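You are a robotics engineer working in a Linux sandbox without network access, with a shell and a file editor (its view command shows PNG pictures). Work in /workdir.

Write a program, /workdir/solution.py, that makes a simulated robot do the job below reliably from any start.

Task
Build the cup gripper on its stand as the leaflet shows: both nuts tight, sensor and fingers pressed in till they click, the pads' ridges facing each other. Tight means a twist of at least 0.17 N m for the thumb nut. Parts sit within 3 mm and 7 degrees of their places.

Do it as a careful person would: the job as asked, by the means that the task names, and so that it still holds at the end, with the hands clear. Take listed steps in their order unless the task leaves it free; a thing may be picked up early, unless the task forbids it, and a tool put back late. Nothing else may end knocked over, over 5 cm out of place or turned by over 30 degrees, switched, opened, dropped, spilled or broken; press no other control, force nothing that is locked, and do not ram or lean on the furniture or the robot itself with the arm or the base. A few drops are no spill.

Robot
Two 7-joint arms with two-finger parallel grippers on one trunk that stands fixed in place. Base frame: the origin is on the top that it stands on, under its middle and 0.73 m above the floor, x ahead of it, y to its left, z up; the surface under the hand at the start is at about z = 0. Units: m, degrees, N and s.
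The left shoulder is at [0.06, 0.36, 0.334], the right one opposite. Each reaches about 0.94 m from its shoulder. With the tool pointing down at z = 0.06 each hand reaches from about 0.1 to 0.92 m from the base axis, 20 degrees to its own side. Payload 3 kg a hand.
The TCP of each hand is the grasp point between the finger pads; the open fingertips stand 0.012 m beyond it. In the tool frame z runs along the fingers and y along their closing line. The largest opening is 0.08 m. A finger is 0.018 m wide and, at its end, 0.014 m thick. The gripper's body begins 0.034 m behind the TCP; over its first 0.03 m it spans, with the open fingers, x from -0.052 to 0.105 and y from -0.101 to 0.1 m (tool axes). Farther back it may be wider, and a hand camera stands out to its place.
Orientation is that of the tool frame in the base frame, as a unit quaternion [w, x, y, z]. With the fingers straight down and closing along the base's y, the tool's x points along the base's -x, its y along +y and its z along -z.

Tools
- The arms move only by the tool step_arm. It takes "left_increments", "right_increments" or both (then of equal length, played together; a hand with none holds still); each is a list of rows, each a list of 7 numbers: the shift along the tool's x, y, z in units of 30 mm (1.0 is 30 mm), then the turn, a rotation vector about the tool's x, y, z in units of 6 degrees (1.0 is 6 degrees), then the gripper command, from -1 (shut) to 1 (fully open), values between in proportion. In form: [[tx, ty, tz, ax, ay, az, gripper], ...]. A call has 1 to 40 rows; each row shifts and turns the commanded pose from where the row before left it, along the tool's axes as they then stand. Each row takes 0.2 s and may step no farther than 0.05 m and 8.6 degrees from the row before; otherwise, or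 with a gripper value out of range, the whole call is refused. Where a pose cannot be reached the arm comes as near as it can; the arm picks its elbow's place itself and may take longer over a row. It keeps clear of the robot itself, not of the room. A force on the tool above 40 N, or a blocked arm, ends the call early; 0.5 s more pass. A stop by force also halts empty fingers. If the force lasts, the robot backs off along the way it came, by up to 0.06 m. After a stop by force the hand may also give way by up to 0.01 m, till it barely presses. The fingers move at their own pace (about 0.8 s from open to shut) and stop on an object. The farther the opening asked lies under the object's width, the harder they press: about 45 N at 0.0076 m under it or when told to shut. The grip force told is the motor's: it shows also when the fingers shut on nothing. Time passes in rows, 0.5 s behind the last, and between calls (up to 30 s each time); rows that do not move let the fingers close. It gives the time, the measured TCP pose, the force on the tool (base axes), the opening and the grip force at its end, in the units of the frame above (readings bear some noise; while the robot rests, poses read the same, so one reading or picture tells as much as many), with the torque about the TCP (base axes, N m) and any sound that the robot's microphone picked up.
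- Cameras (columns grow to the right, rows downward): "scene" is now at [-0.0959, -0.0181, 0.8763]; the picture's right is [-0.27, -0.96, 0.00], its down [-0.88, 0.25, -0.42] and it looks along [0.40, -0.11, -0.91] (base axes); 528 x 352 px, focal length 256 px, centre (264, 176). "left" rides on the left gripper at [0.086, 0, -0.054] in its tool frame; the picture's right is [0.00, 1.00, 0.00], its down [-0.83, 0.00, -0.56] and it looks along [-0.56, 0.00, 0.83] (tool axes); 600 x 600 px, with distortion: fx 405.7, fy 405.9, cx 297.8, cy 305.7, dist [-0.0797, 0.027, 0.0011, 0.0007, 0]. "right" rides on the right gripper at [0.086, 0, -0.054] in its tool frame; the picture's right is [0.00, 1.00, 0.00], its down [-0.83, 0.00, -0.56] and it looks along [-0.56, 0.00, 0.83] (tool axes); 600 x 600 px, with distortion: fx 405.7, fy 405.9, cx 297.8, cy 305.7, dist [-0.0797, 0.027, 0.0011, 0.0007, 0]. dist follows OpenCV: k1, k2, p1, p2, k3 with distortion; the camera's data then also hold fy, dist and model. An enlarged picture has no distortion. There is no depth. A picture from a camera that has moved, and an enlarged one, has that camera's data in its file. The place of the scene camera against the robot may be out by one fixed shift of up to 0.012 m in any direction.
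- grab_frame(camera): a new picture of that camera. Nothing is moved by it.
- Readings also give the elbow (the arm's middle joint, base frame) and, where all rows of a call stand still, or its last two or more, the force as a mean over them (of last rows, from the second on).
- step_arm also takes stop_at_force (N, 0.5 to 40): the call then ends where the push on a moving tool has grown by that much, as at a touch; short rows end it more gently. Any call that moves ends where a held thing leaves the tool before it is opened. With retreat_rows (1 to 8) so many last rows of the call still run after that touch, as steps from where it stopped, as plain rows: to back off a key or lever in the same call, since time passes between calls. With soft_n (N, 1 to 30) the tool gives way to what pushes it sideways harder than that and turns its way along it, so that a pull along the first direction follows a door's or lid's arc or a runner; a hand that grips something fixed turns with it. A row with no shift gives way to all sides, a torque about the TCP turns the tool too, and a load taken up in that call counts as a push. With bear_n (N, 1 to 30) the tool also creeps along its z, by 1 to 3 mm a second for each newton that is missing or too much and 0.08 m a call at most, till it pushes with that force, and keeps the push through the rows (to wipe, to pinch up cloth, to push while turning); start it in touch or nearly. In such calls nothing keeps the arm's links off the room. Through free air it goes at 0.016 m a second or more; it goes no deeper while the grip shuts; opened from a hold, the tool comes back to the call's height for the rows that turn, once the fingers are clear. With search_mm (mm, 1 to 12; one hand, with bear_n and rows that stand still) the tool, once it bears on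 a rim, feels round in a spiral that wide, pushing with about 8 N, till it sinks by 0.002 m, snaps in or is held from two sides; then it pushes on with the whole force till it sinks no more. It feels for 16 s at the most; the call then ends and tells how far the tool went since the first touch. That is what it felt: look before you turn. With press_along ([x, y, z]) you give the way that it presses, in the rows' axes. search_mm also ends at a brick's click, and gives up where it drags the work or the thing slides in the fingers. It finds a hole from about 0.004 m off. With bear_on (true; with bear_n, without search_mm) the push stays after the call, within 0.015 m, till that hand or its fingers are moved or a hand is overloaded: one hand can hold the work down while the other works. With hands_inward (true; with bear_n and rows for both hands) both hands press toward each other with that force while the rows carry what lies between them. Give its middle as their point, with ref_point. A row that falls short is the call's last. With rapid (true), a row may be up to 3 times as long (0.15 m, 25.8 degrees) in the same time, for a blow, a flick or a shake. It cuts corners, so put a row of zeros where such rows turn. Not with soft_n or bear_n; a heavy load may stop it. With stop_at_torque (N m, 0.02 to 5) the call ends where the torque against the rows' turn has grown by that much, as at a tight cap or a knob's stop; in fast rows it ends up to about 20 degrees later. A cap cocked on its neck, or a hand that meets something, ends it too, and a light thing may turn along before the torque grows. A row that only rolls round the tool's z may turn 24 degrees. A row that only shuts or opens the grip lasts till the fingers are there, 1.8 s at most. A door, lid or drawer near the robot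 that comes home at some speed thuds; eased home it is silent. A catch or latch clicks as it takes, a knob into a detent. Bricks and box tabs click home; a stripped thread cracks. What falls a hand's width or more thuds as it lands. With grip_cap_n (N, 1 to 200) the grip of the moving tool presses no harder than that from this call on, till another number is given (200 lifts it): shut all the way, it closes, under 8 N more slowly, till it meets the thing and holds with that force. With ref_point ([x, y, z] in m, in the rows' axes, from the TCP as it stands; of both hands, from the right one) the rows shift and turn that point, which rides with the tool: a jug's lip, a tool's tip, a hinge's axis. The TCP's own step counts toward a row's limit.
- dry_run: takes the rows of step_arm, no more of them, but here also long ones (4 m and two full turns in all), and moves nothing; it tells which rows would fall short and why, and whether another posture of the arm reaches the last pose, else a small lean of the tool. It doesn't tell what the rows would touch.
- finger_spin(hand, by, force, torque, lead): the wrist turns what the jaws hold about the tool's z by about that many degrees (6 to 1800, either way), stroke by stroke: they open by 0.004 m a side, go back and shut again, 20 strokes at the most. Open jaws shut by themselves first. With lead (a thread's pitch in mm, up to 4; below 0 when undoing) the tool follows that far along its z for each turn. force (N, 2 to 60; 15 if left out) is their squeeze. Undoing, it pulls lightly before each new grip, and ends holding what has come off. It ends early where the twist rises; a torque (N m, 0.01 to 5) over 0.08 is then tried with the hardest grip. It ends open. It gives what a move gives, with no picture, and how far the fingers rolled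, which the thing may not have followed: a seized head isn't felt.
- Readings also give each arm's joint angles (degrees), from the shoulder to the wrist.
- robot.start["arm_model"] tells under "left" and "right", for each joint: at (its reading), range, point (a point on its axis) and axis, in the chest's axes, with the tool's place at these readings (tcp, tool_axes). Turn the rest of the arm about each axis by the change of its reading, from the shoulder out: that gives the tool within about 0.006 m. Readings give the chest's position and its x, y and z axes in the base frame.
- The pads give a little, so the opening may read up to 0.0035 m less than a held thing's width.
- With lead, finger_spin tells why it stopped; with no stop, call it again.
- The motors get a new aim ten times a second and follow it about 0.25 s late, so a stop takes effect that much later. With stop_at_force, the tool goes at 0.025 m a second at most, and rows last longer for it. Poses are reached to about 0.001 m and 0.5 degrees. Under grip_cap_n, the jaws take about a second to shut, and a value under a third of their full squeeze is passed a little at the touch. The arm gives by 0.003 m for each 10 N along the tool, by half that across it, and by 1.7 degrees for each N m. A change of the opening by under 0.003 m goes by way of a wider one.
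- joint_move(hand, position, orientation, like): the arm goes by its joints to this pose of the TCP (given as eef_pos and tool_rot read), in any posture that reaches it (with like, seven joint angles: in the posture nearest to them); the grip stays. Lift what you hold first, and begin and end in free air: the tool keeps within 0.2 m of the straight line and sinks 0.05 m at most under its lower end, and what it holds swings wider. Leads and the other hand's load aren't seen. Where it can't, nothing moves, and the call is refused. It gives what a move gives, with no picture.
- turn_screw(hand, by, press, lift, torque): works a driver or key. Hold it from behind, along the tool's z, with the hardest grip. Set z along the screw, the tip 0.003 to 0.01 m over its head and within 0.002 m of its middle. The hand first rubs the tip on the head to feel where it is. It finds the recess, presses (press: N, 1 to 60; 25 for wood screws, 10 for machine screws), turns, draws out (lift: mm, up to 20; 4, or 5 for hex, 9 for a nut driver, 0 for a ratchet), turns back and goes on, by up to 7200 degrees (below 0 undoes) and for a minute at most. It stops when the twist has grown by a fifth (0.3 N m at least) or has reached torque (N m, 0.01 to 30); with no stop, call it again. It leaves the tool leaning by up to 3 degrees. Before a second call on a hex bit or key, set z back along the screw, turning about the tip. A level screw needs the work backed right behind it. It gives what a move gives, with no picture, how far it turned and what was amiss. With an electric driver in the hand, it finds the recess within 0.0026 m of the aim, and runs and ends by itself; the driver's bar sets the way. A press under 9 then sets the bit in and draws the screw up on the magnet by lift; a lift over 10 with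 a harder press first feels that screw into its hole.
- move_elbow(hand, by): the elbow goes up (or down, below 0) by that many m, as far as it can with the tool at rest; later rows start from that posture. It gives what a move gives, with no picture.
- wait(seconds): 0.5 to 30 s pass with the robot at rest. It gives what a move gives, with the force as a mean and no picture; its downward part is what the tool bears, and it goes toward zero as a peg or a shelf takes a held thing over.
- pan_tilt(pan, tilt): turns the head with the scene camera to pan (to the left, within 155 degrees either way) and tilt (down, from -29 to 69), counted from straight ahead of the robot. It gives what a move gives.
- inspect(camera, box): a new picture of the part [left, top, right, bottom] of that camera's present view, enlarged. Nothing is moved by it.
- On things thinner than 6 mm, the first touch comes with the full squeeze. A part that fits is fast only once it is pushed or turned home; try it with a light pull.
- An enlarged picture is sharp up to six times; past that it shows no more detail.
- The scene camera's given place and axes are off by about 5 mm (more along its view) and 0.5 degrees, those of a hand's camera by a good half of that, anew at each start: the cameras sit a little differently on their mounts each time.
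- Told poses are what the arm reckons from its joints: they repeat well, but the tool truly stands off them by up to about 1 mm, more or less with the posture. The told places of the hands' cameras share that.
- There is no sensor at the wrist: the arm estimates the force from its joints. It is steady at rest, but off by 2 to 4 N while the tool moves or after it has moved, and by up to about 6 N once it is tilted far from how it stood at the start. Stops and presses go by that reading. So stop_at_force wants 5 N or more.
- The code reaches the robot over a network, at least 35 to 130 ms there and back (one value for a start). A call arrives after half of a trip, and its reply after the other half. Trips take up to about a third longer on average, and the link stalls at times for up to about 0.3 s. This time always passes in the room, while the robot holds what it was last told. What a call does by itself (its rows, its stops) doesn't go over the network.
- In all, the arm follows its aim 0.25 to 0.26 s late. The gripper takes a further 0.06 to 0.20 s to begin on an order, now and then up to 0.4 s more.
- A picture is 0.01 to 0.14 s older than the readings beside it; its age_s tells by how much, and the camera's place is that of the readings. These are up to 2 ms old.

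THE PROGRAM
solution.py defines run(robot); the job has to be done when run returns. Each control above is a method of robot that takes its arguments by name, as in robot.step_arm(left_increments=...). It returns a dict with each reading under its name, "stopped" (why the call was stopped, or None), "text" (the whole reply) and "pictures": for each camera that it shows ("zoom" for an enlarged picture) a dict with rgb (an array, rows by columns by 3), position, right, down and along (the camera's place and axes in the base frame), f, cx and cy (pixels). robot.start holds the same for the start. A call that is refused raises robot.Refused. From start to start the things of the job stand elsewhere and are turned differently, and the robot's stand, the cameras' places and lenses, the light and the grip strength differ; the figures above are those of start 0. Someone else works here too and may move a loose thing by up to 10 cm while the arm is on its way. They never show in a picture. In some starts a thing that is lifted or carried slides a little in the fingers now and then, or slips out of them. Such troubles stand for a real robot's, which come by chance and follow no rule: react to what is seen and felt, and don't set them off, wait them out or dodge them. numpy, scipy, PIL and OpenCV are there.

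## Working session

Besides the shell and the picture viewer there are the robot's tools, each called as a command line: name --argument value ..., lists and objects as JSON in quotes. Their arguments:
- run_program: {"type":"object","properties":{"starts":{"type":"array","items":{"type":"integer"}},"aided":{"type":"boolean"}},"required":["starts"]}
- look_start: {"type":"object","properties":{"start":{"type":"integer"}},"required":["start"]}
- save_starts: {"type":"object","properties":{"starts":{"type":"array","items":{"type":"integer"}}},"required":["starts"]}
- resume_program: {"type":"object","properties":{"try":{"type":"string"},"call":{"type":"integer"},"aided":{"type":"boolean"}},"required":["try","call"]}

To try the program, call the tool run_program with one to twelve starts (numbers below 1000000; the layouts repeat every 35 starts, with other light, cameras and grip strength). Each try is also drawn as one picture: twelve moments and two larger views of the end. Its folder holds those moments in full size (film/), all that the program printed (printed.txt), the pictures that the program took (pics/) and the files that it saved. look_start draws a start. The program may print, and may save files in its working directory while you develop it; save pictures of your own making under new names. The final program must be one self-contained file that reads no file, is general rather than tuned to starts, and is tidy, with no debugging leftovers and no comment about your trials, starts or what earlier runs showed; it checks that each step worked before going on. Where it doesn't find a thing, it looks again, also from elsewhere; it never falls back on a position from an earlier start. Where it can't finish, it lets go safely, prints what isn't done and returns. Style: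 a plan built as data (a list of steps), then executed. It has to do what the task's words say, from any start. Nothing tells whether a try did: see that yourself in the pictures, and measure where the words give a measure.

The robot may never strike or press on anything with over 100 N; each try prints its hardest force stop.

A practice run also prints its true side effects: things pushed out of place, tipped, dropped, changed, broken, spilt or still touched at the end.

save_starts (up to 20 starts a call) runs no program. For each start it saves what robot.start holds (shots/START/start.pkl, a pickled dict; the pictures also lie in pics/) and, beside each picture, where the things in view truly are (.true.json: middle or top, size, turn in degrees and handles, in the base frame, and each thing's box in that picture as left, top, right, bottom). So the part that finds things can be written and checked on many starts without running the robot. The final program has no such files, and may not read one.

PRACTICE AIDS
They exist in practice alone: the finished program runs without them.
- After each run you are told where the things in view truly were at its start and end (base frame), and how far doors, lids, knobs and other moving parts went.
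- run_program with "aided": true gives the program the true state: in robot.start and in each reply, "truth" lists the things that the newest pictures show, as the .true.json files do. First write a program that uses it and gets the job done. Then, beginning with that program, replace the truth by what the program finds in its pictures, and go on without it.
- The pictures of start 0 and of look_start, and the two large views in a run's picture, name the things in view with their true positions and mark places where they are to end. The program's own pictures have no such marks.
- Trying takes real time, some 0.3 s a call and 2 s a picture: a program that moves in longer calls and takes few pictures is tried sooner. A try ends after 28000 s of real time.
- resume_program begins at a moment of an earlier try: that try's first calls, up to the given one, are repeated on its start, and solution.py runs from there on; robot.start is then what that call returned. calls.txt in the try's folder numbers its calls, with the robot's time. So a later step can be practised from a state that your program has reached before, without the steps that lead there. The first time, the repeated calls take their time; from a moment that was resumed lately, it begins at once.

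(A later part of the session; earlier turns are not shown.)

run_program --starts '[526,528,530,533,534,535,542,547,548,551,553,558]'

```text
start 526: the program ran to its end; ended at 1461 s after 1111 calls; force stops 1, the hardest at 40 N; side effects: none; picture: runs/040_start526/film.png
truly, at the start (base frame, m): adapter disc middle [0.402, 0.251, 0.006], turned -149.0 degrees; light ring middle [0.411, 0.461, 0.005], turned 4.0 degrees; motor block middle [0.328, 0.5, 0.024], turned -12.0 degrees; rail housing middle [0.283, 0.291, 0.009], turned 80.0 degrees; cover plate middle [0.456, 0.037, 0.005], turned 108.0 degrees; pinion middle [0.524, 0.41, 0.005], turned -80.0 degrees; toothed slide middle [0.16, -0.035, 0.011], turned 83.0 degrees; end stop middle [0.316, 0.404, 0.011], turned 150.0 degrees; cup pad middle [0.228, 0.123, 0.017], turned 73.0 degrees; toothed slide middle [0.135, 0.077, 0.011], turned 38.0 degrees; end stop middle [0.219, 0.193, 0.011], turned 3.0 degrees; cup pad middle [0.405, -0.347, 0.017], turned 90.0 degrees; thumb nut middle [0.642, -0.17, 0.008], turned 179.0 degrees; gripper finger middle [0.476, -0.07, 0.048], turned -83.0 degrees; thumb nut middle [0.37, -0.203, 0.008], turned 122.0 degrees; gripper finger middle [0.49, -0.193, 0.048], turned -83.0 degrees
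truly, at the end (base frame, m): adapter disc middle [0.36, 0.1, 0.034], turned 90.0 degrees; light ring middle [0.361, 0.101, 0.045], turned 90.0 degrees; motor block middle [0.36, 0.1, 0.074], turned -90.0 degrees; rail housing middle [0.36, 0.101, 0.089], turned -89.0 degrees; cover plate middle [0.361, 0.1, 0.103], turned -90.0 degrees; pinion middle [0.36, 0.1, 0.093], turned 134.0 degrees; toothed slide middle [0.361, 0.085, 0.099], turned -89.0 degrees; end stop middle [0.362, 0.028, 0.099], turned 89.0 degrees; cup pad middle [0.361, 0.054, 0.155], turned -90.0 degrees; toothed slide middle [0.361, 0.117, 0.099], turned 90.0 degrees; end stop middle [0.359, 0.174, 0.099], turned 91.0 degrees; cup pad middle [0.361, 0.148, 0.155], turned 90.0 degrees; thumb nut middle [0.36, 0.12, 0.116], turned -47.0 degrees; gripper finger middle [0.361, 0.051, 0.132], turned -90.0 degrees; thumb nut middle [0.36, 0.08, 0.116], turned -134.0 degrees; gripper finger middle [0.36, 0.151, 0.132], turned -90.0 degrees
end stops: the stop does not show in its seat
fingers: the finger does not show in its seat
The cup gripper is built.

start 528: the program ran to its end; ended at 1429 s after 1000 calls; force stops 0; side effects: none; picture: runs/040_start528/film.png
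truly, at the start (base frame, m): adapter disc middle [0.14, 0.141, 0.006], turned 174.0 degrees; light ring middle [0.377, 0.417, 0.005], turned -154.0 degrees; motor block middle [0.249, 0.383, 0.024], turned 37.0 degrees; rail housing middle [0.251, 0.087, 0.009], turned -87.0 degrees; cover plate middle [0.357, 0.22, 0.005], turned 102.0 degrees; pinion middle [0.45, 0.479, 0.005], turned 41.0 degrees; toothed slide middle [0.03, -0.12, 0.011], turned -8.0 degrees; end stop middle [0.348, 0.314, 0.011], turned -10.0 degrees; cup pad middle [0.517, -0.339, 0.017], turned -113.0 degrees; toothed slide middle [0.313, -0.076, 0.011], turned 30.0 degrees; end stop middle [0.413, 0.34, 0.011], turned -175.0 degrees; cup pad middle [0.157, -0.154, 0.017], turned 70.0 degrees; thumb nut middle [0.509, 0.139, 0.008], turned 112.0 degrees; gripper finger middle [0.507, -0.037, 0.048], turned -103.0 degrees; thumb nut middle [0.178, -0.102, 0.008], turned 95.0 degrees; gripper finger middle [0.478, -0.158, 0.048], turned -103.0 degrees
truly, at the end (base frame, m): adapter disc middle [0.36, 0.1, 0.034], turned 90.0 degrees; light ring middle [0.36, 0.1, 0.045], turned 91.0 degrees; motor block middle [0.36, 0.1, 0.074], turned 90.0 degrees; rail housing middle [0.36, 0.101, 0.089], turned -90.0 degrees; cover plate middle [0.36, 0.1, 0.103], turned -90.0 degrees; pinion middle [0.36, 0.1, 0.093], turned 54.0 degrees; toothed slide middle [0.361, 0.117, 0.099], turned 91.0 degrees; end stop middle [0.359, 0.173, 0.099], turned 90.0 degrees; cup pad middle [0.361, 0.054, 0.155], turned -90.0 degrees; toothed slide middle [0.361, 0.085, 0.099], turned -89.0 degrees; end stop middle [0.361, 0.028, 0.099], turned 89.0 degrees; cup pad middle [0.36, 0.147, 0.155], turned 90.0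 degrees; thumb nut middle [0.36, 0.08, 0.116], turned -54.0 degrees; gripper finger middle [0.361, 0.051, 0.132], turned 91.0 degrees; thumb nut middle [0.36, 0.12, 0.116], turned -119.0 degrees; gripper finger middle [0.36, 0.151, 0.132], turned -89.0 degrees
The cup gripper is built.

start 530: the program ran to its end; ended at 1777 s after 1293 calls; force stops 0; side effects: none; picture: runs/040_start530/film.png
truly, at the start (base frame, m): adapter disc middle [0.494, 0.351, 0.006], turned -41.0 degrees; light ring middle [0.211, 0.285, 0.005], turned -7.0 degrees; motor block middle [0.407, 0.484, 0.024], turned -3.0 degrees; rail housing middle [0.336, 0.335, 0.009], turned 67.0 degrees; cover plate middle [0.53, 0.457, 0.005], turned -17.0 degrees; pinion middle [0.441, 0.181, 0.005], turned 36.0 degrees; toothed slide middle [0.413, -0.261, 0.011], turned 166.0 degrees; end stop middle [0.509, 0.526, 0.011], turned -103.0 degrees; cup pad middle [0.323, -0.12, 0.017], turned -150.0 degrees; toothed slide middle [0.159, -0.145, 0.011], turned 146.0 degrees; cup pad middle [0.229, 0.105, 0.017], turned -49.0 degrees; thumb nut middle [0.253, 0.182, 0.008], turned 176.0 degrees; gripper finger middle [0.503, -0.003, 0.048], turned -126.0 degrees; thumb nut middle [0.427, 0.106, 0.008], turned 1.0 degrees; gripper finger middle [0.43, -0.104, 0.048], turned -126.0 degrees; cup sensor middle [0.53, -0.266, 0.016], turned 98.0 degrees
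truly, at the end (base frame, m): adapter disc middle [0.36, 0.151, 0.034], turned 90.0 degrees; light ring middle [0.36, 0.15, 0.045], turned 90.0 degrees; motor block middle [0.359, 0.151, 0.074], turned -90.0 degrees; rail housing middle [0.36, 0.15, 0.089], turned -90.0 degrees; cover plate middle [0.361, 0.15, 0.103], turned -90.0 degrees; pinion middle [0.36, 0.151, 0.093], turned -64.0 degrees; toothed slide middle [0.361, 0.135, 0.099], turned -90.0 degrees; end stop middle [0.36, 0.079, 0.099], turned -90.0 degrees; cup pad middle [0.361, 0.104, 0.155], turned -90.0 degrees; toothed slide middle [0.361, 0.166, 0.099], turned 91.0 degrees; end stop middle [0.359, 0.222, 0.099], turned 90.0 degrees; cup pad middle [0.36, 0.197, 0.155], turned 90.0 degrees; thumb nut middle [0.36, 0.13, 0.116], turned -89.0 degrees; gripper finger middle [0.361, 0.101, 0.132], turned -90.0 degrees; thumb nut middle [0.36, 0.17, 0.116], turned 109.0 degrees; gripper finger middle [0.36, 0.2, 0.132], turned -90.0 degrees
thumb nuts: the nut slipped out
thumb nuts: the nut is not as it seemed
cup sensor: the right hand was stopped on its way
The cup gripper is built.

start 533: the program ran to its end; ended at 1405 s after 1042 calls; force stops 0; side effects: none; picture: runs/040_start533/film.png
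truly, at the start (base frame, m): adapter disc middle [0.333, 0.169, 0.006], turned -126.0 degrees; light ring middle [0.465, 0.261, 0.005], turned 71.0 degrees; motor block middle [0.218, 0.372, 0.024], turned 78.0 degrees; rail housing middle [0.318, 0.515, 0.009], turned 169.0 degrees; cover plate middle [0.45, 0.149, 0.005], turned -29.0 degrees; toothed slide middle [0.429, -0.33, 0.011], turned -27.0 degrees; end stop middle [0.317, 0.272, 0.011], turned -15.0 degrees; cup pad middle [0.276, 0.079, 0.017], turned 151.0 degrees; toothed slide middle [0.098, -0.089, 0.011], turned 52.0 degrees; end stop middle [0.536, 0.253, 0.011], turned 139.0 degrees; cup pad middle [0.177, -0.045, 0.017], turned -170.0 degrees; thumb nut middle [0.154, -0.192, 0.008], turned -112.0 degrees; gripper finger middle [0.319, -0.076, 0.048], turned -69.0 degrees; thumb nut middle [0.48, -0.003, 0.008], turned 89.0 degrees; gripper finger middle [0.364, -0.192, 0.048], turned -69.0 degrees; leaflet middle [0.682, 0.064, 0.133], turned -94.0 degrees
truly, at the end (base frame, m): adapter disc middle [0.361, 0.05, 0.034], turned -90.0 degrees; light ring middle [0.36, 0.05, 0.045], turned 90.0 degrees; motor block middle [0.36, 0.051, 0.074], turned 90.0 degrees; rail housing middle [0.361, 0.051, 0.089], turned 90.0 degrees; cover plate middle [0.36, 0.05, 0.103], turned -90.0 degrees; toothed slide middle [0.361, 0.067, 0.099], turned 90.0 degrees; end stop middle [0.361, 0.123, 0.099], turned 91.0 degrees; cup pad middle [0.361, 0.004, 0.155], turned -90.0 degrees; toothed slide middle [0.361, 0.034, 0.099], turned -90.0 degrees; end stop middle [0.361, -0.022, 0.099], turned 90.0 degrees; cup pad middle [0.362, 0.097, 0.155], turned 91.0 degrees; thumb nut middle [0.36, 0.07, 0.116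], turned 96.0 degrees; gripper finger middle [0.362, 0.0, 0.132], turned 90.0 degrees; thumb nut middle [0.36, 0.03, 0.116], turned 177.0 degrees; gripper finger middle [0.361, 0.101, 0.132], turned -89.0 degrees; cup sensor middle [0.36, 0.05, 0.117], turned -22.0 degrees
The cup gripper is built.

start 534: the program ran to its end; ended at 1482 s after 1176 calls; force stops 0; side effects: none; picture: runs/040_start534/film.png
truly, at the start (base frame, m): adapter disc middle [0.191, 0.258, 0.006], turned -157.0 degrees; light ring middle [0.445, 0.05, 0.005], turned -141.0 degrees; motor block middle [0.338, 0.409, 0.024], turned 87.0 degrees; rail housing middle [0.406, 0.207, 0.009], turned 165.0 degrees; cover plate middle [0.243, 0.151, 0.005], turned -105.0 degrees; toothed slide middle [0.244, -0.332, 0.011], turned 31.0 degrees; cup pad middle [0.116, -0.079, 0.017], turned -52.0 degrees; toothed slide middle [0.323, -0.087, 0.011], turned 71.0 degrees; cup pad middle [0.248, -0.089, 0.017], turned -24.0 degrees; gripper finger middle [0.486, -0.149, 0.048], turned -90.0 degrees; gripper finger middle [0.486, -0.273, 0.048], turned -90.0 degrees; cup sensor middle [0.428, -0.238, 0.007], turned -101.0 degrees; leaflet middle [0.66, -0.038, 0.133], turned -81.0 degrees; parts holder middle [0.486, -0.211, 0.012], turned -90.0 degrees
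truly, at the end (base frame, m): adapter disc middle [0.361, 0.05, 0.034], turned -90.0 degrees; light ring middle [0.36, 0.05, 0.045], turned 89.0 degrees; motor block middle [0.361, 0.05, 0.074], turned 90.0 degrees; rail housing middle [0.361, 0.05, 0.089], turned 90.0 degrees; cover plate middle [0.361, 0.05, 0.103], turned -90.0 degrees; toothed slide middle [0.362, 0.034, 0.099], turned -90.0 degrees; end stop middle [0.361, -0.022, 0.099], turned 89.0 degrees; cup pad middle [0.361, 0.096, 0.155], turned 90.0 degrees; toothed slide middle [0.361, 0.066, 0.099], turned 90.0 degrees; end stop middle [0.361, 0.122, 0.099], turned 90.0 degrees; cup pad middle [0.362, 0.003, 0.155], turned -90.0 degrees; thumb nut middle [0.36, 0.03, 0.116], turned -180.0 degrees; gripper finger middle [0.361, 0.1, 0.132], turned -90.0 degrees; thumb nut middle [0.36, 0.07, 0.116], turned -65.0 degrees; gripper finger middle [0.362, 0.0, 0.132], turned -90.0 degrees; cup sensor middle [0.361, 0.05, 0.117], turned 84.0 degrees
The cup gripper is built.

start 535: the program ran to its end; ended at 1544 s after 1155 calls; force stops 0; side effects: none; picture: runs/040_start535/film.png
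truly, at the start (base frame, m): adapter disc middle [0.255, 0.093, 0.006], turned -19.0 degrees; light ring middle [0.148, 0.105, 0.005], turned -136.0 degrees; motor block middle [0.474, 0.292, 0.024], turned -3.0 degrees; rail housing middle [0.389, 0.134, 0.009], turned 99.0 degrees; cover plate middle [0.421, 0.416, 0.005], turned -71.0 degrees; toothed slide middle [0.362, -0.382, 0.011], turned 61.0 degrees; cup pad middle [0.276, -0.202, 0.017], turned -75.0 degrees; toothed slide middle [0.359, -0.142, 0.011], turned 177.0 degrees; cup pad middle [0.593, -0.352, 0.017], turned -171.0 degrees; thumb nut middle [0.222, -0.037, 0.008], turned 111.0 degrees; gripper finger middle [0.458, -0.284, 0.048], turned -87.0 degrees; thumb nut middle [0.273, -0.354, 0.008], turned 43.0 degrees; gripper finger middle [0.464, -0.408, 0.048], turned -87.0 degrees; cup sensor middle [0.541, -0.415, 0.016], turned 17.0 degrees; leaflet middle [0.691, 0.017, 0.133], turned -89.0 degrees; parts holder middle [0.461, -0.346, 0.012], turned -87.0 degrees
truly, at the end (base frame, m): adapter disc middle [0.36, -0.05, 0.034], turned 90.0 degrees; light ring middle [0.36, -0.05, 0.045], turned -90.0 degrees; motor block middle [0.36, -0.05, 0.074], turned 90.0 degrees; rail housing middle [0.359, -0.05, 0.089], turned 90.0 degrees; cover plate middle [0.36, -0.05, 0.103], turned -90.0 degrees; toothed slide middle [0.36, -0.034, 0.099], turned 90.0 degrees; end stop middle [0.36, 0.023, 0.099], turned -91.0 degrees; cup pad middle [0.36, -0.098, 0.155], turned -91.0 degrees; toothed slide middle [0.36, -0.066, 0.099], turned -90.0 degrees; end stop middle [0.359, -0.122, 0.099], turned -90.0 degrees; cup pad middle [0.36, -0.003, 0.155], turned 89.0 degrees; thumb nut middle [0.36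, -0.03, 0.116], turned -159.0 degrees; gripper finger middle [0.36, -0.1, 0.132], turned -91.0 degrees; thumb nut middle [0.36, -0.07, 0.116], turned -103.0 degrees; gripper finger middle [0.36, 0.0, 0.132], turned -90.0 degrees; cup sensor middle [0.36, -0.05, 0.117], turned 167.0 degrees
end stops: the stop did not come up
The cup gripper is built.

start 542: the program ran to its end; ended at 1877 s after 1326 calls; force stops 0; side effects: none; picture: runs/040_start542/film.png
truly, at the start (base frame, m): adapter disc middle [0.237, 0.307, 0.006], turned -167.0 degrees; light ring middle [0.266, 0.2, 0.005], turned -95.0 degrees; motor block middle [0.304, 0.016, 0.024], turned 140.0 degrees; rail housing middle [0.39, 0.327, 0.009], turned -147.0 degrees; cover plate middle [0.512, -0.052, 0.005], turned -112.0 degrees; toothed slide middle [0.132, 0.015, 0.011], turned -97.0 degrees; end stop middle [0.423, -0.112, 0.011], turned -4.0 degrees; cup pad middle [0.255, -0.315, 0.017], turned 160.0 degrees; toothed slide middle [0.131, -0.193, 0.011], turned -70.0 degrees; cup pad middle [0.55, -0.507, 0.017], turned 149.0 degrees; thumb nut middle [0.329, -0.245, 0.008], turned -155.0 degrees; gripper finger middle [0.483, -0.322, 0.048], turned -118.0 degrees; thumb nut middle [0.314, -0.388, 0.008], turned 14.0 degrees; gripper finger middle [0.424, -0.431, 0.048], turned -118.0 degrees; cup sensor middle [0.524, -0.059, 0.026], turned -91.0 degrees; leaflet middle [0.676, -0.098, 0.133], turned -89.0 degrees
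truly, at the end (base frame, m): adapter disc middle [0.36, -0.15, 0.034], turned -90.0 degrees; light ring middle [0.36, -0.15, 0.045], turned -90.0 degrees; motor block middle [0.36, -0.15, 0.074], turned 90.0 degrees; rail housing middle [0.359, -0.15, 0.089], turned 90.0 degrees; cover plate middle [0.36, -0.15, 0.103], turned -90.0 degrees; toothed slide middle [0.36, -0.134, 0.099], turned 91.0 degrees; end stop middle [0.358, -0.223, 0.099], turned -90.0 degrees; cup pad middle [0.36, -0.196, 0.155], turned -91.0 degrees; toothed slide middle [0.36, -0.166, 0.099], turned -90.0 degrees; end stop middle [0.36, -0.077, 0.099], turned -90.0 degrees; cup pad middle [0.36, -0.103, 0.155], turned 90.0 degrees; thumb nut middle [0.36, -0.13, 0.116], turned -49.0 degrees; gripper finger middle [0.359, -0.2, 0.132], turned -90.0 degrees; thumb nut middle [0.36, -0.17, 0.116], turned 137.0 degrees; gripper finger middle [0.359, -0.1, 0.132], turned -91.0 degrees; cup sensor middle [0.36, -0.15, 0.117], turned -91.0 degrees
toothed slides: the slide slipped out
toothed slides: the slide slipped out
end stops: the stop slipped out
fingers: the finger slipped out
The cup gripper is built.

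start 547: the program ran to its end; ended at 18 s after 22 calls; force stops 0; side effects: none; picture: runs/040_start547/film.png
truly, at the start (base frame, m): adapter disc middle [0.136, 0.028, 0.006], turned -165.0 degrees; light ring middle [0.081, 0.138, 0.005], turned 95.0 degrees; motor block middle [0.254, 0.294, 0.024], turned -91.0 degrees; rail housing middle [0.384, 0.245, 0.009], turned -71.0 degrees; cover plate middle [0.379, 0.465, 0.005], turned 164.0 degrees; pinion middle [0.478, 0.256, 0.005], turned -163.0 degrees; toothed slide middle [0.263, 0.139, 0.011], turned 151.0 degrees; end stop middle [0.436, 0.376, 0.011], turned -75.0 degrees; cup pad middle [0.247, -0.124, 0.017], turned -128.0 degrees; toothed slide middle [0.304, -0.323, 0.011], turned 99.0 degrees; end stop middle [0.622, 0.262, 0.011], turned 49.0 degrees; cup pad middle [0.268, 0.004, 0.017], turned -39.0 degrees; thumb nut middle [0.519, -0.308, 0.008], turned 21.0 degrees; gripper finger middle [0.354, -0.099, 0.048], turned -71.0 degrees; gripper finger middle [0.394, -0.217, 0.048], turned -71.0 degrees; leaflet middle [0.636, -0.022, 0.133], turned -85.0 degrees
truly, at the end (base frame, m): adapter disc middle [0.136, 0.028, 0.006], turned -165.0 degrees; light ring middle [0.081, 0.138, 0.005], turned 95.0 degrees; motor block middle [0.254, 0.294, 0.024], turned -91.0 degrees; rail housing middle [0.384, 0.245, 0.009], turned -71.0 degrees; cover plate middle [0.379, 0.465, 0.005], turned 164.0 degrees; pinion middle [0.478, 0.256, 0.005], turned -163.0 degrees; toothed slide middle [0.263, 0.139, 0.011], turned 151.0 degrees; end stop middle [0.436, 0.376, 0.011], turned -75.0 degrees; cup pad middle [0.247, -0.124, 0.017], turned -128.0 degrees; toothed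 slide middle [0.304, -0.323, 0.011], turned 99.0 degrees; end stop middle [0.622, 0.262, 0.011], turned 49.0 degrees; cup pad middle [0.268, 0.004, 0.017], turned -39.0 degrees; thumb nut middle [0.519, -0.308, 0.008], turned 21.0 degrees; gripper finger middle [0.354, -0.099, 0.048], turned -71.0 degrees; gripper finger middle [0.394, -0.217, 0.048], turned -71.0 degrees
Stopped at looking over the table: the stand and the leaflet are not to be seen. Not done: looking over the table, making room round the stand, adapter disc, light ring, motor block, making room under the rail, rail housing, pinion, toothed slides, end stops, cover plate, thumb nuts, checking the nuts, cup sensor, fingers, cup pads, setting the slides.

start 548: the program ran to its end; ended at 1308 s after 971 calls; force stops 0; side effects: none; picture: runs/040_start548/film.png
truly, at the start (base frame, m): adapter disc middle [0.379, 0.036, 0.006], turned -55.0 degrees; light ring middle [0.199, 0.255, 0.005], turned 108.0 degrees; motor block middle [0.248, 0.616, 0.024], turned -70.0 degrees; rail housing middle [0.377, 0.324, 0.009], turned 76.0 degrees; cover plate middle [0.372, 0.493, 0.005], turned -142.0 degrees; toothed slide middle [0.328, -0.084, 0.011], turned 28.0 degrees; cup pad middle [0.472, -0.301, 0.017], turned 143.0 degrees; toothed slide middle [0.137, -0.208, 0.011], turned 33.0 degrees; end stop middle [0.479, 0.18, 0.011], turned 110.0 degrees; cup pad middle [0.319, -0.202, 0.017], turned -93.0 degrees; thumb nut middle [0.183, 0.1, 0.008], turned 154.0 degrees; gripper finger middle [0.48, -0.075, 0.048], turned -96.0 degrees; thumb nut middle [0.521, 0.108, 0.008], turned -54.0 degrees; gripper finger middle [0.467, -0.198, 0.048], turned -96.0 degrees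; leaflet middle [0.654, 0.105, 0.133], turned -91.0 degrees; parts holder middle [0.473, -0.137, 0.012], turned -96.0 degrees
truly, at the end (base frame, m): adapter disc middle [0.361, 0.151, 0.034], turned 90.0 degrees; light ring middle [0.36, 0.15, 0.045], turned 90.0 degrees; motor block middle [0.359, 0.15, 0.074], turned -90.0 degrees; rail housing middle [0.359, 0.15, 0.089], turned -90.0 degrees; cover plate middle [0.361, 0.15, 0.103], turned 90.0 degrees; toothed slide middle [0.36, 0.135, 0.099], turned -90.0 degrees; end stop middle [0.359, 0.078, 0.099], turned -91.0 degrees; cup pad middle [0.359, 0.105, 0.155], turned -90.0 degrees; toothed slide middle [0.36, 0.166, 0.099], turned 90.0 degrees; end stop middle [0.36, 0.223, 0.099], turned 90.0 degrees; cup pad middle [0.361, 0.197, 0.155], turned 90.0 degrees; thumb nut middle [0.36, 0.13, 0.116], turned 127.0 degrees; gripper finger middle [0.359, 0.101, 0.132], turned -90.0 degrees; thumb nut middle [0.36, 0.17, 0.116], turned 172.0 degrees; gripper finger middle [0.36, 0.2, 0.132], turned -89.0 degrees; cup sensor middle [0.361, 0.15, 0.117], turned 171.0 degrees
The cup gripper is built.

start 551: the program ran to its end; ended at 2057 s after 1174 calls; force stops 0; side effects: grip nut is still touched; picture: runs/040_start551/film.png
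truly, at the start (base frame, m): adapter disc middle [0.396, 0.393, 0.006], turned -136.0 degrees; light ring middle [0.453, 0.269, 0.005], turned 164.0 degrees; motor block middle [0.2, 0.236, 0.024], turned 55.0 degrees; rail housing middle [0.355, 0.167, 0.009], turned -105.0 degrees; cover plate middle [0.045, 0.097, 0.005], turned -25.0 degrees; toothed slide middle [0.362, -0.105, 0.011], turned -16.0 degrees; cup pad middle [0.197, -0.349, 0.017], turned -27.0 degrees; toothed slide middle [0.194, -0.033, 0.011], turned -83.0 degrees; end stop middle [0.53, 0.314, 0.011], turned 116.0 degrees; cup pad middle [0.405, 0.027, 0.017], turned 23.0 degrees; gripper finger middle [0.346, -0.192, 0.048], turned -80.0 degrees; gripper finger middle [0.368, -0.314, 0.048], turned -80.0 degrees; cup sensor middle [0.489, -0.246, 0.016], turned -133.0 degrees; leaflet middle [0.627, 0.017, 0.133], turned -94.0 degrees
truly, at the end (base frame, m): motor block middle [0.31, 0.0, 0.074], turned 90.0 degrees; rail housing middle [0.31, 0.001, 0.089], turned -90.0 degrees; cover plate middle [0.31, 0.0, 0.103], turned 90.0 degrees; toothed slide middle [0.31, 0.016, 0.099], turned 91.0 degrees; cup pad middle [0.197, -0.349, 0.017], turned -27.0 degrees; toothed slide middle [0.31, -0.015, 0.099], turned -89.0 degrees; end stop middle [0.311, -0.072, 0.099], turned 91.0 degrees; cup pad middle [0.405, 0.027, 0.017], turned 23.0 degrees; thumb nut middle [0.31, 0.02, 0.116], turned 75.0 degrees; gripper finger middle [0.346, -0.192, 0.048], turned -80.0 degrees; thumb nut middle [0.321, -0.047, 0.366], turned -66.0 degrees; gripper finger middle [0.368, -0.314, 0.048], turned -80.0 degrees; leaflet middle [0.627, 0.017, 0.133], turned -94.0 degrees; parts holder middle [0.357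, -0.253, 0.012], turned -80.0 degrees
thumb nuts: no place was found for the nut
thumb nuts: no place was found for the nut
thumb nuts: no place was found for the nut
thumb nuts: no place was found for the nut
thumb nuts: no place was found for the nut
thumb nuts: no place was found for the nut
thumb nuts: no place was found for the nut
thumb nuts: no place was found for the nut
thumb nuts: no place was found for the nut
thumb nuts: no place was found for the nut
thumb nuts: no place was found for the nut
thumb nuts: no place was found for the nut
thumb nuts: no place was found for the nut
thumb nuts: no place was found for the nut
thumb nuts: no place was found for the nut
thumb nuts: no place was found for the nut
thumb nuts: no place was found for the nut
thumb nuts: no place was found for the nut
thumb nuts: no place was found for the nut
thumb nuts: no place was found for the nut
thumb nuts: no place was found for the nut
thumb nuts: no place was found for the nut
thumb nuts: no place was found for the nut
thumb nuts: no place was found for the nut
thumb nuts: no place was found for the nut
thumb nuts: no place was found for the nut
thumb nuts: no place was found for the nut
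thumb nuts: no place was found for the nut
thumb nuts: no place was found for the nut
thumb nuts: no place was found for the nut
thumb nuts: no place was found for the nut
Stopped at thumb nuts: it did not work in many attempts. Not done: thumb nuts, checking the nuts, cup sensor, fingers, cup pads, setting the slides.
letting go: no place was found for the nut
letting go: no place was found for the nut
letting go: no place was found for the nut
withdrawing: the left hand has no way there
withdrawing: the left hand has no way there

start 553: the program ran to its end; ended at 1469 s after 1106 calls; force stops 0; side effects: none; picture: runs/040_start553/film.png
truly, at the start (base frame, m): adapter disc middle [0.16, 0.207, 0.006], turned -69.0 degrees; light ring middle [0.38, 0.25, 0.005], turned -174.0 degrees; motor block middle [0.35, 0.476, 0.024], turned -105.0 degrees; rail housing middle [0.241, 0.034, 0.009], turned -96.0 degrees; cover plate middle [0.494, 0.324, 0.005], turned 14.0 degrees; pinion middle [0.41, 0.372, 0.005], turned 133.0 degrees; toothed slide middle [0.113, -0.117, 0.011], turned 17.0 degrees; cup pad middle [0.388, -0.167, 0.017], turned -16.0 degrees; toothed slide middle [0.387, -0.082, 0.011], turned -23.0 degrees; cup pad middle [0.264, -0.241, 0.017], turned -46.0 degrees; gripper finger middle [0.537, -0.096, 0.048], turned -94.0 degrees; thumb nut middle [0.459, -0.007, 0.008], turned 179.0 degrees; gripper finger middle [0.528, -0.219, 0.048], turned -94.0 degrees; leaflet middle [0.689, 0.15, 0.133], turned -90.0 degrees; parts holder middle [0.532, -0.157, 0.012], turned -94.0 degrees
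truly, at the end (base frame, m): adapter disc middle [0.36, 0.15, 0.034], turned -90.0 degrees; light ring middle [0.36, 0.15, 0.045], turned -90.0 degrees; motor block middle [0.36, 0.15, 0.074], turned -90.0 degrees; rail housing middle [0.36, 0.151, 0.089], turned -91.0 degrees; cover plate middle [0.36, 0.151, 0.103], turned -90.0 degrees; pinion middle [0.36, 0.15, 0.093], turned 109.0 degrees; toothed slide middle [0.361, 0.166, 0.099], turned 89.0 degrees; end stop middle [0.36, 0.078, 0.099], turned 89.0 degrees; cup pad middle [0.361, 0.104, 0.155], turned -90.0 degrees; toothed slide middle [0.36, 0.136, 0.099], turned -90.0 degrees; end stop middle [0.361, 0.223, 0.099], turned -91.0 degrees; cup pad middle [0.362, 0.197, 0.155], turned 89.0 degrees; thumb nut middle [0.36, 0.13, 0.116], turned 126.0 degrees; gripper finger middle [0.36, 0.102, 0.132], turned -90.0 degrees; thumb nut middle [0.36, 0.17, 0.116], turned -32.0 degrees; gripper finger middle [0.361, 0.2, 0.132], turned -91.0 degrees
motor block: the motor did not come up
motor block: the motor did not come up
The cup gripper is built.

start 558: the program ran to its end; ended at 1452 s after 1055 calls; force stops 0; side effects: none; picture: runs/040_start558/film.png
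truly, at the start (base frame, m): adapter disc middle [0.222, 0.148, 0.006], turned 96.0 degrees; light ring middle [0.335, 0.487, 0.005], turned 65.0 degrees; motor block middle [0.217, 0.366, 0.024], turned -10.0 degrees; rail housing middle [0.347, 0.325, 0.009], turned 110.0 degrees; cover plate middle [0.453, 0.369, 0.005], turned 87.0 degrees; pinion middle [0.52, 0.483, 0.005], turned 36.0 degrees; toothed slide middle [0.255, -0.261, 0.011], turned -16.0 degrees; end stop middle [0.468, 0.247, 0.011], turned -57.0 degrees; cup pad middle [0.535, -0.185, 0.017], turned 104.0 degrees; toothed slide middle [0.583, -0.095, 0.011], turned 141.0 degrees; end stop middle [0.46, 0.437, 0.011], turned 129.0 degrees; cup pad middle [0.32, -0.04, 0.017], turned -34.0 degrees; thumb nut middle [0.51, 0.108, 0.008], turned -26.0 degrees; gripper finger middle [0.403, -0.057, 0.048], turned -84.0 degrees; gripper finger middle [0.417, -0.18, 0.048], turned -84.0 degrees; leaflet middle [0.665, 0.246, 0.133], turned -86.0 degrees
truly, at the end (base frame, m): adapter disc middle [0.36, 0.15, 0.034], turned -90.0 degrees; light ring middle [0.361, 0.15, 0.045], turned 90.0 degrees; motor block middle [0.36, 0.15, 0.074], turned -90.0 degrees; rail housing middle [0.36, 0.15, 0.089], turned 90.0 degrees; cover plate middle [0.361, 0.15, 0.103], turned 90.0 degrees; pinion middle [0.36, 0.15, 0.093], turned -144.0 degrees; toothed slide middle [0.36, 0.134, 0.099], turned -89.0 degrees; end stop middle [0.36, 0.222, 0.099], turned -88.0 degrees; cup pad middle [0.361, 0.197, 0.155], turned 91.0 degrees; toothed slide middle [0.361, 0.166, 0.099], turned 91.0 degrees; end stop middle [0.36, 0.077, 0.099], turned 91.0 degrees; cup pad middle [0.361, 0.104, 0.155], turned -89.0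 degrees; thumb nut middle [0.36, 0.17, 0.116], turned -146.0 degrees; gripper finger middle [0.36, 0.2, 0.132], turned -90.0 degrees; thumb nut middle [0.36, 0.13, 0.116], turned 138.0 degrees; gripper finger middle [0.361, 0.1, 0.132], turned -90.0 degrees
cup pads: the pad slipped out
The cup gripper is built.
```

```bash
cd /workdir; ls runs/040_start547 runs/040_start547/pics | head -60; cat runs/040_start547/calls.txt | cut -c1-160 | head -30; cat src/40_arm.py
```

```text
runs/040_start547:
calls.txt
film
film.png
pics
printed.txt
solution.py

runs/040_start547/pics:
000_left.json
000_left.png
000_right.json
000_right.png
000_scene.json
000_scene.png
008_scene.json
008_scene.png
009_zoom.json
009_zoom.png
010_zoom.json
010_zoom.png
011_zoom.json
011_zoom.png
014_scene.json
014_scene.png
015_zoom.json
015_zoom.png
016_zoom.json
016_zoom.png
017_zoom.json
017_zoom.png
020_scene.json
020_scene.png
021_zoom.json
021_zoom.png
022_zoom.json
022_zoom.png
023_zoom.json
023_zoom.png
1 0.8 s step_arm
2 1.7 s step_arm
3 4.6 s joint_move
4 7.2 s joint_move
5 8.5 s pan_tilt
6 9.5 s wait
7 9.6 s grab_frame
8 10.2 s inspect
9 10.4 s inspect
10 10.6 s inspect
11 12.2 s pan_tilt
12 13.3 s wait
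13 13.4 s grab_frame
14 14.0 s inspect
15 14.2 s inspect
16 14.3 s inspect
17 16.2 s pan_tilt
18 17.3 s wait
19 17.4 s grab_frame
20 18.0 s inspect
21 18.2 s inspect
22 18.4 s inspect
# -------------------------------------------------------------------- arms

POINTING_DOWN = np.diag([-1.0, 1.0, -1.0, 1.0])
FULL_OPENING = 80.0
FINGERTIP = 12.0
PAD = 18.0
RELEASE = 5.0
ROW_UNITS = (30, 30, 30, 6, 6, 6)
MOST_ROWS = 40
JOINT_MARGINS = (6, 6, 6, 3, 6, 6, 8)


class Setback(Exception):
    """Something did not go as planned. `stray` is a part that may no longer be where it was thought to be."""

    def __init__(self, text, stray=None):
        super().__init__(text)
        self.stray = stray


class NoWay(Setback):
    """A hand cannot get to a pose or a part. It has not set out."""


def hand_pose(x, y, z, yaw, tilt=0.0):
    """The tool pointing down. Its camera looks along `yaw`, and more steeply with `tilt`."""
    return level(x, y, z, yaw) @ POINTING_DOWN @ twist((0, 0, 0, 0, tilt, 0))


@functools.lru_cache
def jaws(opening):
    """The fingers and the palm, in the tool's frame."""
    return Body([box(half_x, half_y, top, tip, y=side * (opening / 2 + half_y)) for side in (-1, 1)
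                 for half_x, half_y, top, tip in ((9, 7.25, -6, FINGERTIP), (11, 10.5, -34, -6))]
                + [box(21, 103, -100, -34)])


@functools.lru_cache
def whole_hand(opening):
    """The jaws with the box behind them, the camera and the wrist."""
    return Body(jaws(opening).solids + [box(17, 21, -80, -33, x=-37), box(44, 24, -100, -40, x=65),
                                        Prism(circle(75, corners=12), -300, -100)])


def backed(tool, distance):
    """The tool's pose, drawn back along its fingers."""
    return tool @ level(z=-distance)


def line(start, goal, stride=40.0):
    """Poses along a straight line, without the start."""
    step = offset(start, goal)
    count = int(np.ceil(max(norm(step[:3]) / stride, norm(step[3:]) / 7.5, 1e-6)))
    return [start @ twist(step * (i + 1) / count) for i in range(count)]


def camera_frame(picture):
    axes = np.c_[picture["right"], picture["down"], picture["along"]]
    return frame(1000 * np.asarray(picture["position"]), Rotation.from_matrix(axes).as_matrix())


class Chain:
    """The joints of one arm."""

    def __init__(self, model, chest):
        self.rest, self.range = np.array(model["at"]), np.array(model["range"])
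        self.points = 1000 * (np.array(model["point"]) + chest)
        self.axes = unit(np.array(model["axis"]))
        self.tool = frame(1000 * (np.array(model["tcp"]) + chest), np.array(model["tool_axes"]).T)
        self.base = self.points[0, :2]

    def forward(self, joints):
        """The tool's frame, and a point and the direction of each joint's axis."""
        turn, shift, points, axes = np.eye(3), np.zeros(3), [], []
        for point, axis, angle in zip(self.points, self.axes, joints - self.rest):
            points.append(turn @ point + shift)
            axes.append(turn @ axis)
            turn = turn @ rotation(axis * angle)
            shift = points[-1] - turn @ point
        return frame(shift, turn) @ self.tool, np.array(points), np.array(axes)

    def links(self, joints):
        """Roomy (body, pose) pairs round the upper arm, the forearm and the hand."""
        tool, points, _ = self.forward(joints)
        pairs = []
        for a, b, radius in ((points[1], points[3], 115), (points[3], points[5], 100), (points[5], points[6], 75)):
            link = Body([Prism(circle(radius, corners=8), -80, norm(b - a) + 80)])
            pairs.append((link, frame(a) @ aligning((0, 0, 1), b - a)))
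        return pairs + [(whole_hand(FULL_OPENING), tool)]

    @staticmethod
    def untwisted(joints):
        """The same posture, told without half a turn in both the first and the third joint."""
        return np.r_[wrap(joints[:3] * (1, -1, 1) + (180, 0, 180)), joints[3:]] if abs(joints[2]) > 90 else joints

    def bearing(self, pose):
        x, y = pose[:2, 3] - self.base
        return np.degrees(np.arctan2(y, x))

    def solve(self, pose, like=None):
        """Joint angles for the pose: like the given ones, or else with the elbow as upright as can be. Or None."""
        if like is not None:
            return self.converge(pose, like, 0)
        sense, bearing, middle = np.sign(self.axes[0, 2]), self.bearing(pose), self.range[6].mean()
        roll = -sense * wrap(np.degrees(np.arctan2(-pose[0, 1], pose[1, 1])) - bearing)
        return self.converge(pose, np.array([sense * bearing, 10, 0, 135, 0, 35, middle + wrap(roll - middle)]), 6)

    def converge(self, pose, joints, upright_turns):
        low, high = (self.range + np.outer(JOINT_MARGINS, (1, -1))).T
        joints = np.clip(joints, low, high)
        for turn in range(30):
            tool, points, axes = self.forward(joints)
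            error = np.r_[(pose[:3, 3] - tool[:3, 3]) / 300, cv2.Rodrigues(pose[:3, :3] @ tool[:3, :3].T)[0][:, 0]]
            if turn >= upright_turns and norm(error) < 1e-3:
                return joints
            jacobian = np.r_[np.cross(axes, tool[:3, 3] - points).T / 300, axes.T]
            wish = np.eye(7)[2] * -0.5 * np.radians(joints[2]) * (turn < upright_turns)
            for _ in range(2):
                inverse = jacobian.T @ inv(jacobian @ jacobian.T + 1e-3 * np.eye(6))
                step = np.degrees(inverse @ error + wish - inverse @ jacobian @ wish)
                stuck = ((joints <= low) & (step < 0)) | ((joints >= high) & (step > 0))
                if not stuck.any():
                    break
                jacobian = jacobian * ~stuck
            joints = np.clip(joints + step * min(1.0, 20 / max(abs(step).max(), 1e-6)), low, high)
        return None


class Arm:
    """One arm with its gripper and camera. `aim` is the pose that it was last told to take.

    Each arm is a little off in its own way, so each keeps the pose at which it has found the `stand`.
    `shunned` holds the poses that it has lately failed to take."""

    def __init__(self, robot, name):
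        self.robot, self.name = robot, name
        self.chain = Chain(robot.start["arm_model"][name], np.array(robot.start["chest position"]))
        self.side = 1 if name == "left" else -1
        self.lens, self.clicked = robot.start["pictures"][name], False
        self.read(robot.start)
        self.aim, self.opening, self.load, self.still = self.pose, FULL_OPENING, None, True
        self.stand, self.shunned = None, []
        self.mount = inv(self.pose) @ camera_frame(self.lens)
        self.parking = level(*self.chain.base, 0, 60 * self.side) @ hand_pose(420, 0, 380, 0)

    def read(self, reply):
        w, x, y, z = reply[self.name + "_tool_rot"]
        self.pose = frame(1000 * np.array(reply[self.name + "_eef_pos"]), Rotation.from_quat([x, y, z, w]).as_matrix())
        self.width = 1000 * reply[self.name + "_width"]
        self.joints = np.array(reply[self.name + "_joint angles"])
        self.force = np.array(reply[self.name + "_contact_force"])
        self.clicked |= any(sound in str(reply.get("heard")) for sound in ("snap", "click"))
        self.text = reply["text"]  # dev
        self.reply = reply  # dev
        return reply

    def call(self, control, **arguments):
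        try:
            reply = getattr(self.robot, control)(**arguments)
        except self.robot.Refused as refusal:
            raise Setback(f"the robot refused: {refusal}") from refusal
        self.still = control == "wait"
        return self.read(reply)

    def rows(self, poses):
        grip = float(np.clip(2 * self.opening / FULL_OPENING - 1, -1, 1))
        steps = [offset(a, b) / ROW_UNITS for a, b in zip([self.aim] + poses, poses)]
        return {self.name + "_increments": [[*step.tolist(), grip] for step in steps]}

    def play(self, poses, **options):
        """Steps through the poses, one row each. Tells whether it got to the last one.

        Rows only add up, so `aim` is drawn toward where the hand arrives in free air, lest it drift."""
        for first in range(0, len(poses), MOST_ROWS):
            some = poses[first:first + MOST_ROWS]
            stopped = self.call("step_arm", **self.rows(some), **options)["stopped"]
            error = offset(some[-1], self.pose)
            if stopped or norm(error[:3]) > 12 or norm(error[3:]) > 5:
                trace("   stop", self.name, (stopped or self.text[:200])[:110], error)  # dev
                self.aim = self.pose
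                return False
            moved, self.aim = norm(some[-1][:3, 3] - self.aim[:3, 3]), some[-1]
            trace("   # err", self.name, round(moved), self.pose[:3, 3] - self.aim[:3, 3], self.force)  # dev
            if moved > 5 and norm(self.force) < 4.5:
                self.aim = frame(0.4 * (self.pose[:3, 3] - self.aim[:3, 3])) @ self.aim
        return True

    def bear_down(self, force, **options):
        """Presses straight down with that force, and eases off."""
        down = (-self.aim[2, :3]).tolist()
        self.call("step_arm", **self.rows([self.aim] * 8), bear_n=force, press_along=down, **options)
        trace("   bore", force, self.pose[:3, 3] - self.aim[:3, 3], self.force, self.text.split("time:")[0][:300])  # dev
        self.aim = self.pose

    def move(self, *goals, stride=40.0, **options):
        poses = [self.aim]
        for goal in goals:
            poses += line(poses[-1], goal, stride)
        return self.play(poses[1:], **options)

    def follow(self, path):
        """Moves along closely spaced poses in rows of full length."""
        kept = [self.aim]
        for pose, after in zip(path, path[1:]):
            if len(line(kept[-1], after)) > 1:
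                kept.append(pose)
        return self.move(*kept[1:], path[-1])

    def can_follow(self, path):
        """Whether the robot finds that it can take the path without touching itself."""
        some = [path[int(i)] for i in np.linspace(0, len(path) - 1, min(len(path), MOST_ROWS))]
        try:
            text = self.robot.dry_run(**self.rows(some))["text"]
        except self.robot.Refused:
            trace("   refused", sys.exc_info()[1])  # dev
            return False
        if "every row is in reach" not in text: trace("   dry", text[:400])  # dev
        return "every row is in reach" in text

    def settle(self, goal):
        """Goes to a pose nearby, and takes out some of the miss if friction leaves a large one."""
        if not self.move(goal, stride=10, stop_at_force=12):
            return False
        trace("   miss", self.pose[:3, 3] - goal[:3, 3])  # dev
        return abs(self.pose[2, 3] - goal[2, 3]) < 2 and (gap(self.pose, goal) < 0.6 or self.move(goal))

    def back_off(self):
        """Draws the open fingers back from what is between them, slowly at first."""
        self.move(backed(self.aim, 15), stride=4)
        self.move(backed(self.aim, 50), stride=20)

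    def roll(self, centre, angle):
        """Moves the hand's axis onto that of `centre`, and rolls it to that angle from it."""
        now = yaw_of(inv(centre) @ self.aim)
        angles = np.linspace(now, angle, 1 + int(np.ceil(abs(angle - now) / 23)))
        return self.play([centre @ level(yaw=each) for each in angles])

    def feels_twist(self, torque):
        """Turns what is between the jaws clockwise a little. Tells whether it took that twist."""
        stopped = self.call("finger_spin", hand=self.name, by=50, force=60, torque=torque, lead=THREAD_PITCH)["stopped"]
        self.aim, self.opening = self.pose, self.width
        trace("  spin", stopped, self.reply.get("fingers rolled"))  # dev
        return "rose to the torque" in str(stopped)

    def set_opening(self, opening):
        """A jolt may halt the fingers on their way, so they get a second try."""
        self.opening = float(np.clip(opening, 0, FULL_OPENING))
        return self.play([self.aim]) or self.play([self.aim])

    def jump(self, pose):
        """Goes through free air by the joints. Tells whether it got there."""
        joints = self.chain.solve(pose)
        if joints is None:
            return False
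        x, y, z, w = Rotation.from_matrix(pose[:3, :3]).as_quat().tolist()
        try:
            self.call("joint_move", hand=self.name, position=(pose[:3, 3] / 1000).tolist(),
                      orientation=[w, x, y, z], like=joints.tolist())
        except Setback:
            return False
        arrived = norm(offset(pose, self.pose)) < 4
        self.aim = pose if arrived else self.pose
        return arrived

    def straighten(self):
        """Raises the elbow again, which sags aside on long ways. The tool stays where it is."""
        for _ in range(3):
            if abs(self.joints[2]) > 30:
                self.call("move_elbow", hand=self.name, by=0.3)
        if abs(self.joints[2]) > 60 and self.aim[2, 3] > 300 and not self.load:
            self.jump(self.aim)
        trace("   # joints", self.name, self.joints)  # dev

    def break_out(self):
        """Feels its way up and toward its own base, and from there takes its parking pose by the joints."""
        self.move(lifted(self.aim, max(210 - self.aim[2, 3], 0)), stop_at_force=15)
        handy = (*self.chain.base + 480 * unit(self.aim[:2, 3] - self.chain.base), 380)
        self.move(frame(handy, self.aim[:3, :3]), stop_at_force=15)
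        if self.pose[2, 3] > 330:
            self.jump(self.parking)

    def vantage(self, point, turn, tilt, distance):
        """The tool's pose from which the camera looks at the point, turned that far from the arm's own bearing."""
        tool = hand_pose(0, 0, 0, self.chain.bearing(frame(point)) + turn, tilt)
        return frame(point - apply(tool @ self.mount, (0, 0, distance))) @ tool

    def picture(self, corners):
        """An enlarged picture of that part of the hand camera's view, taken at rest."""
        if not self.still:
            self.call("wait", seconds=0.5)
        reply = self.robot.inspect(camera=self.name, box=[int(round(corner)) for corner in corners])
        return View(reply["pictures"]["zoom"], self.pose @ self.mount)

    def look(self, points, margin=6.0):
        """An enlarged picture that holds the points."""
        local = apply(inv(self.pose @ self.mount), points)
        flat = local[:, :2] / np.maximum(local[:, 2:], 20)
        squared = np.minimum(np.sum(flat ** 2, axis=1, keepdims=True), 1.5)
        bent = flat * (1 + self.lens["dist"][0] * squared + self.lens["dist"][1] * squared ** 2)
        pixels = self.lens["f"] * bent + (self.lens["cx"], self.lens["cy"])
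        size = self.lens["rgb"].shape[0]
        low, high = np.clip(pixels.min(axis=0), 0, size), np.clip(pixels.max(axis=0), 0, size)
        half = np.clip((high - low).max() / 2 + margin * self.lens["f"] / max(local[:, 2].mean(), 20), 50, size / 2)
        middle = np.clip((low + high) / 2, half, size - half)
        return self.picture(np.r_[middle - half, middle + half])

    def still_holds(self):
        return bool(self.load) and self.opening == 0 and self.width > self.load.grip.width - 5

    def screens(self):
        """What of the hand and its load may hide things from its camera."""
        return [(jaws(round(self.width)), self.pose)] + ([self.load.seen_from(self.pose).solid] if self.load else [])
```

```bash
cd /workdir && wc -l runs/040_start551/calls.txt; cut -c1-100 runs/040_start551/calls.txt | awk 'NR>690 && NR<800'; ls runs/040_start551
```

```text
1093 runs/040_start551/calls.txt
691 895.3 s step_arm
692 897.0 s step_arm
693 898.9 s step_arm
694 899.9 s step_arm
695 901.8 s step_arm
696 903.5 s step_arm
697 905.4 s step_arm
698 906.4 s step_arm
699 908.2 s step_arm
700 909.9 s step_arm
701 911.7 s step_arm
702 912.8 s step_arm
703 914.6 s step_arm
704 915.6 s step_arm
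705 917.4 s step_arm
706 918.4 s step_arm
707 920.3 s step_arm
708 921.3 s step_arm
709 923.2 s step_arm
710 924.3 s step_arm
711 926.3 s step_arm
712 927.5 s step_arm
713 928.9 s step_arm
714 941.5 s finger_spin
715 942.5 s step_arm
716 944.1 s step_arm
717 945.2 s step_arm
718 947.1 s step_arm
719 948.6 s step_arm
720 950.0 s step_arm
721 951.1 s step_arm
722 952.5 s step_arm
723 953.7 s step_arm
724 954.8 s wait
725 955.0 s inspect
726 957.4 s dry_run
727 960.3 s step_arm
728 961.4 s wait
729 961.5 s inspect
730 964.2 s inspect
731 965.5 s step_arm
732 967.9 s step_arm
733 969.3 s step_arm
734 970.4 s wait
735 970.5 s inspect
736 971.9 s step_arm
737 973.0 s wait
738 973.1 s inspect
739 974.3 s step_arm
740 976.2 s step_arm
741 977.3 s wait
742 977.4 s inspect
743 977.7 s inspect
744 979.0 s dry_run
745 979.3 s dry_run
746 979.6 s dry_run
747 980.0 s dry_run
748 980.3 s dry_run
749 980.7 s dry_run
750 981.0 s dry_run
751 981.3 s dry_run
752 986.6 s step_arm
753 987.7 s step_arm
754 989.5 s step_arm
755 990.4 s step_arm
756 992.1 s step_arm
757 992.9 s step_arm
758 994.8 s step_arm
759 995.6 s step_arm
760 997.0 s wait
761 997.1 s inspect
762 998.8 s step_arm
763 999.6 s step_arm
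764 1001.4 s step_arm
765 1002.2 s step_arm
766 1004.1 s step_arm
767 1005.0 s step_arm
768 1006.8 s step_arm
769 1007.6 s step_arm
770 1009.0 s wait
771 1009.1 s inspect
772 1011.0 s step_arm
773 1011.8 s step_arm
774 1013.7 s step_arm
775 1014.5 s step_arm
776 1016.5 s step_arm
777 1017.4 s step_arm
778 1019.5 s step_arm
779 1020.3 s step_arm
780 1021.6 s wait
781 1021.8 s inspect
782 1023.8 s step_arm
783 1024.6 s step_arm
784 1026.6 s step_arm
785 1027.4 s step_arm
786 1030.5 s step_arm
787 1031.3 s step_arm
788 1034.4 s step_arm
789 1035.2 s step_arm
790 1036.6 s wait
791 1036.7 s inspect
792 1038.9 s step_arm
793 1039.7 s step_arm
794 1041.6 s step_arm
795 1042.5 s step_arm
796 1044.5 s step_arm
797 1045.3 s step_arm
798 1047.5 s step_arm
799 1048.3 s step_arm
calls.txt
film
film.png
pics
printed.txt
solution.py
```

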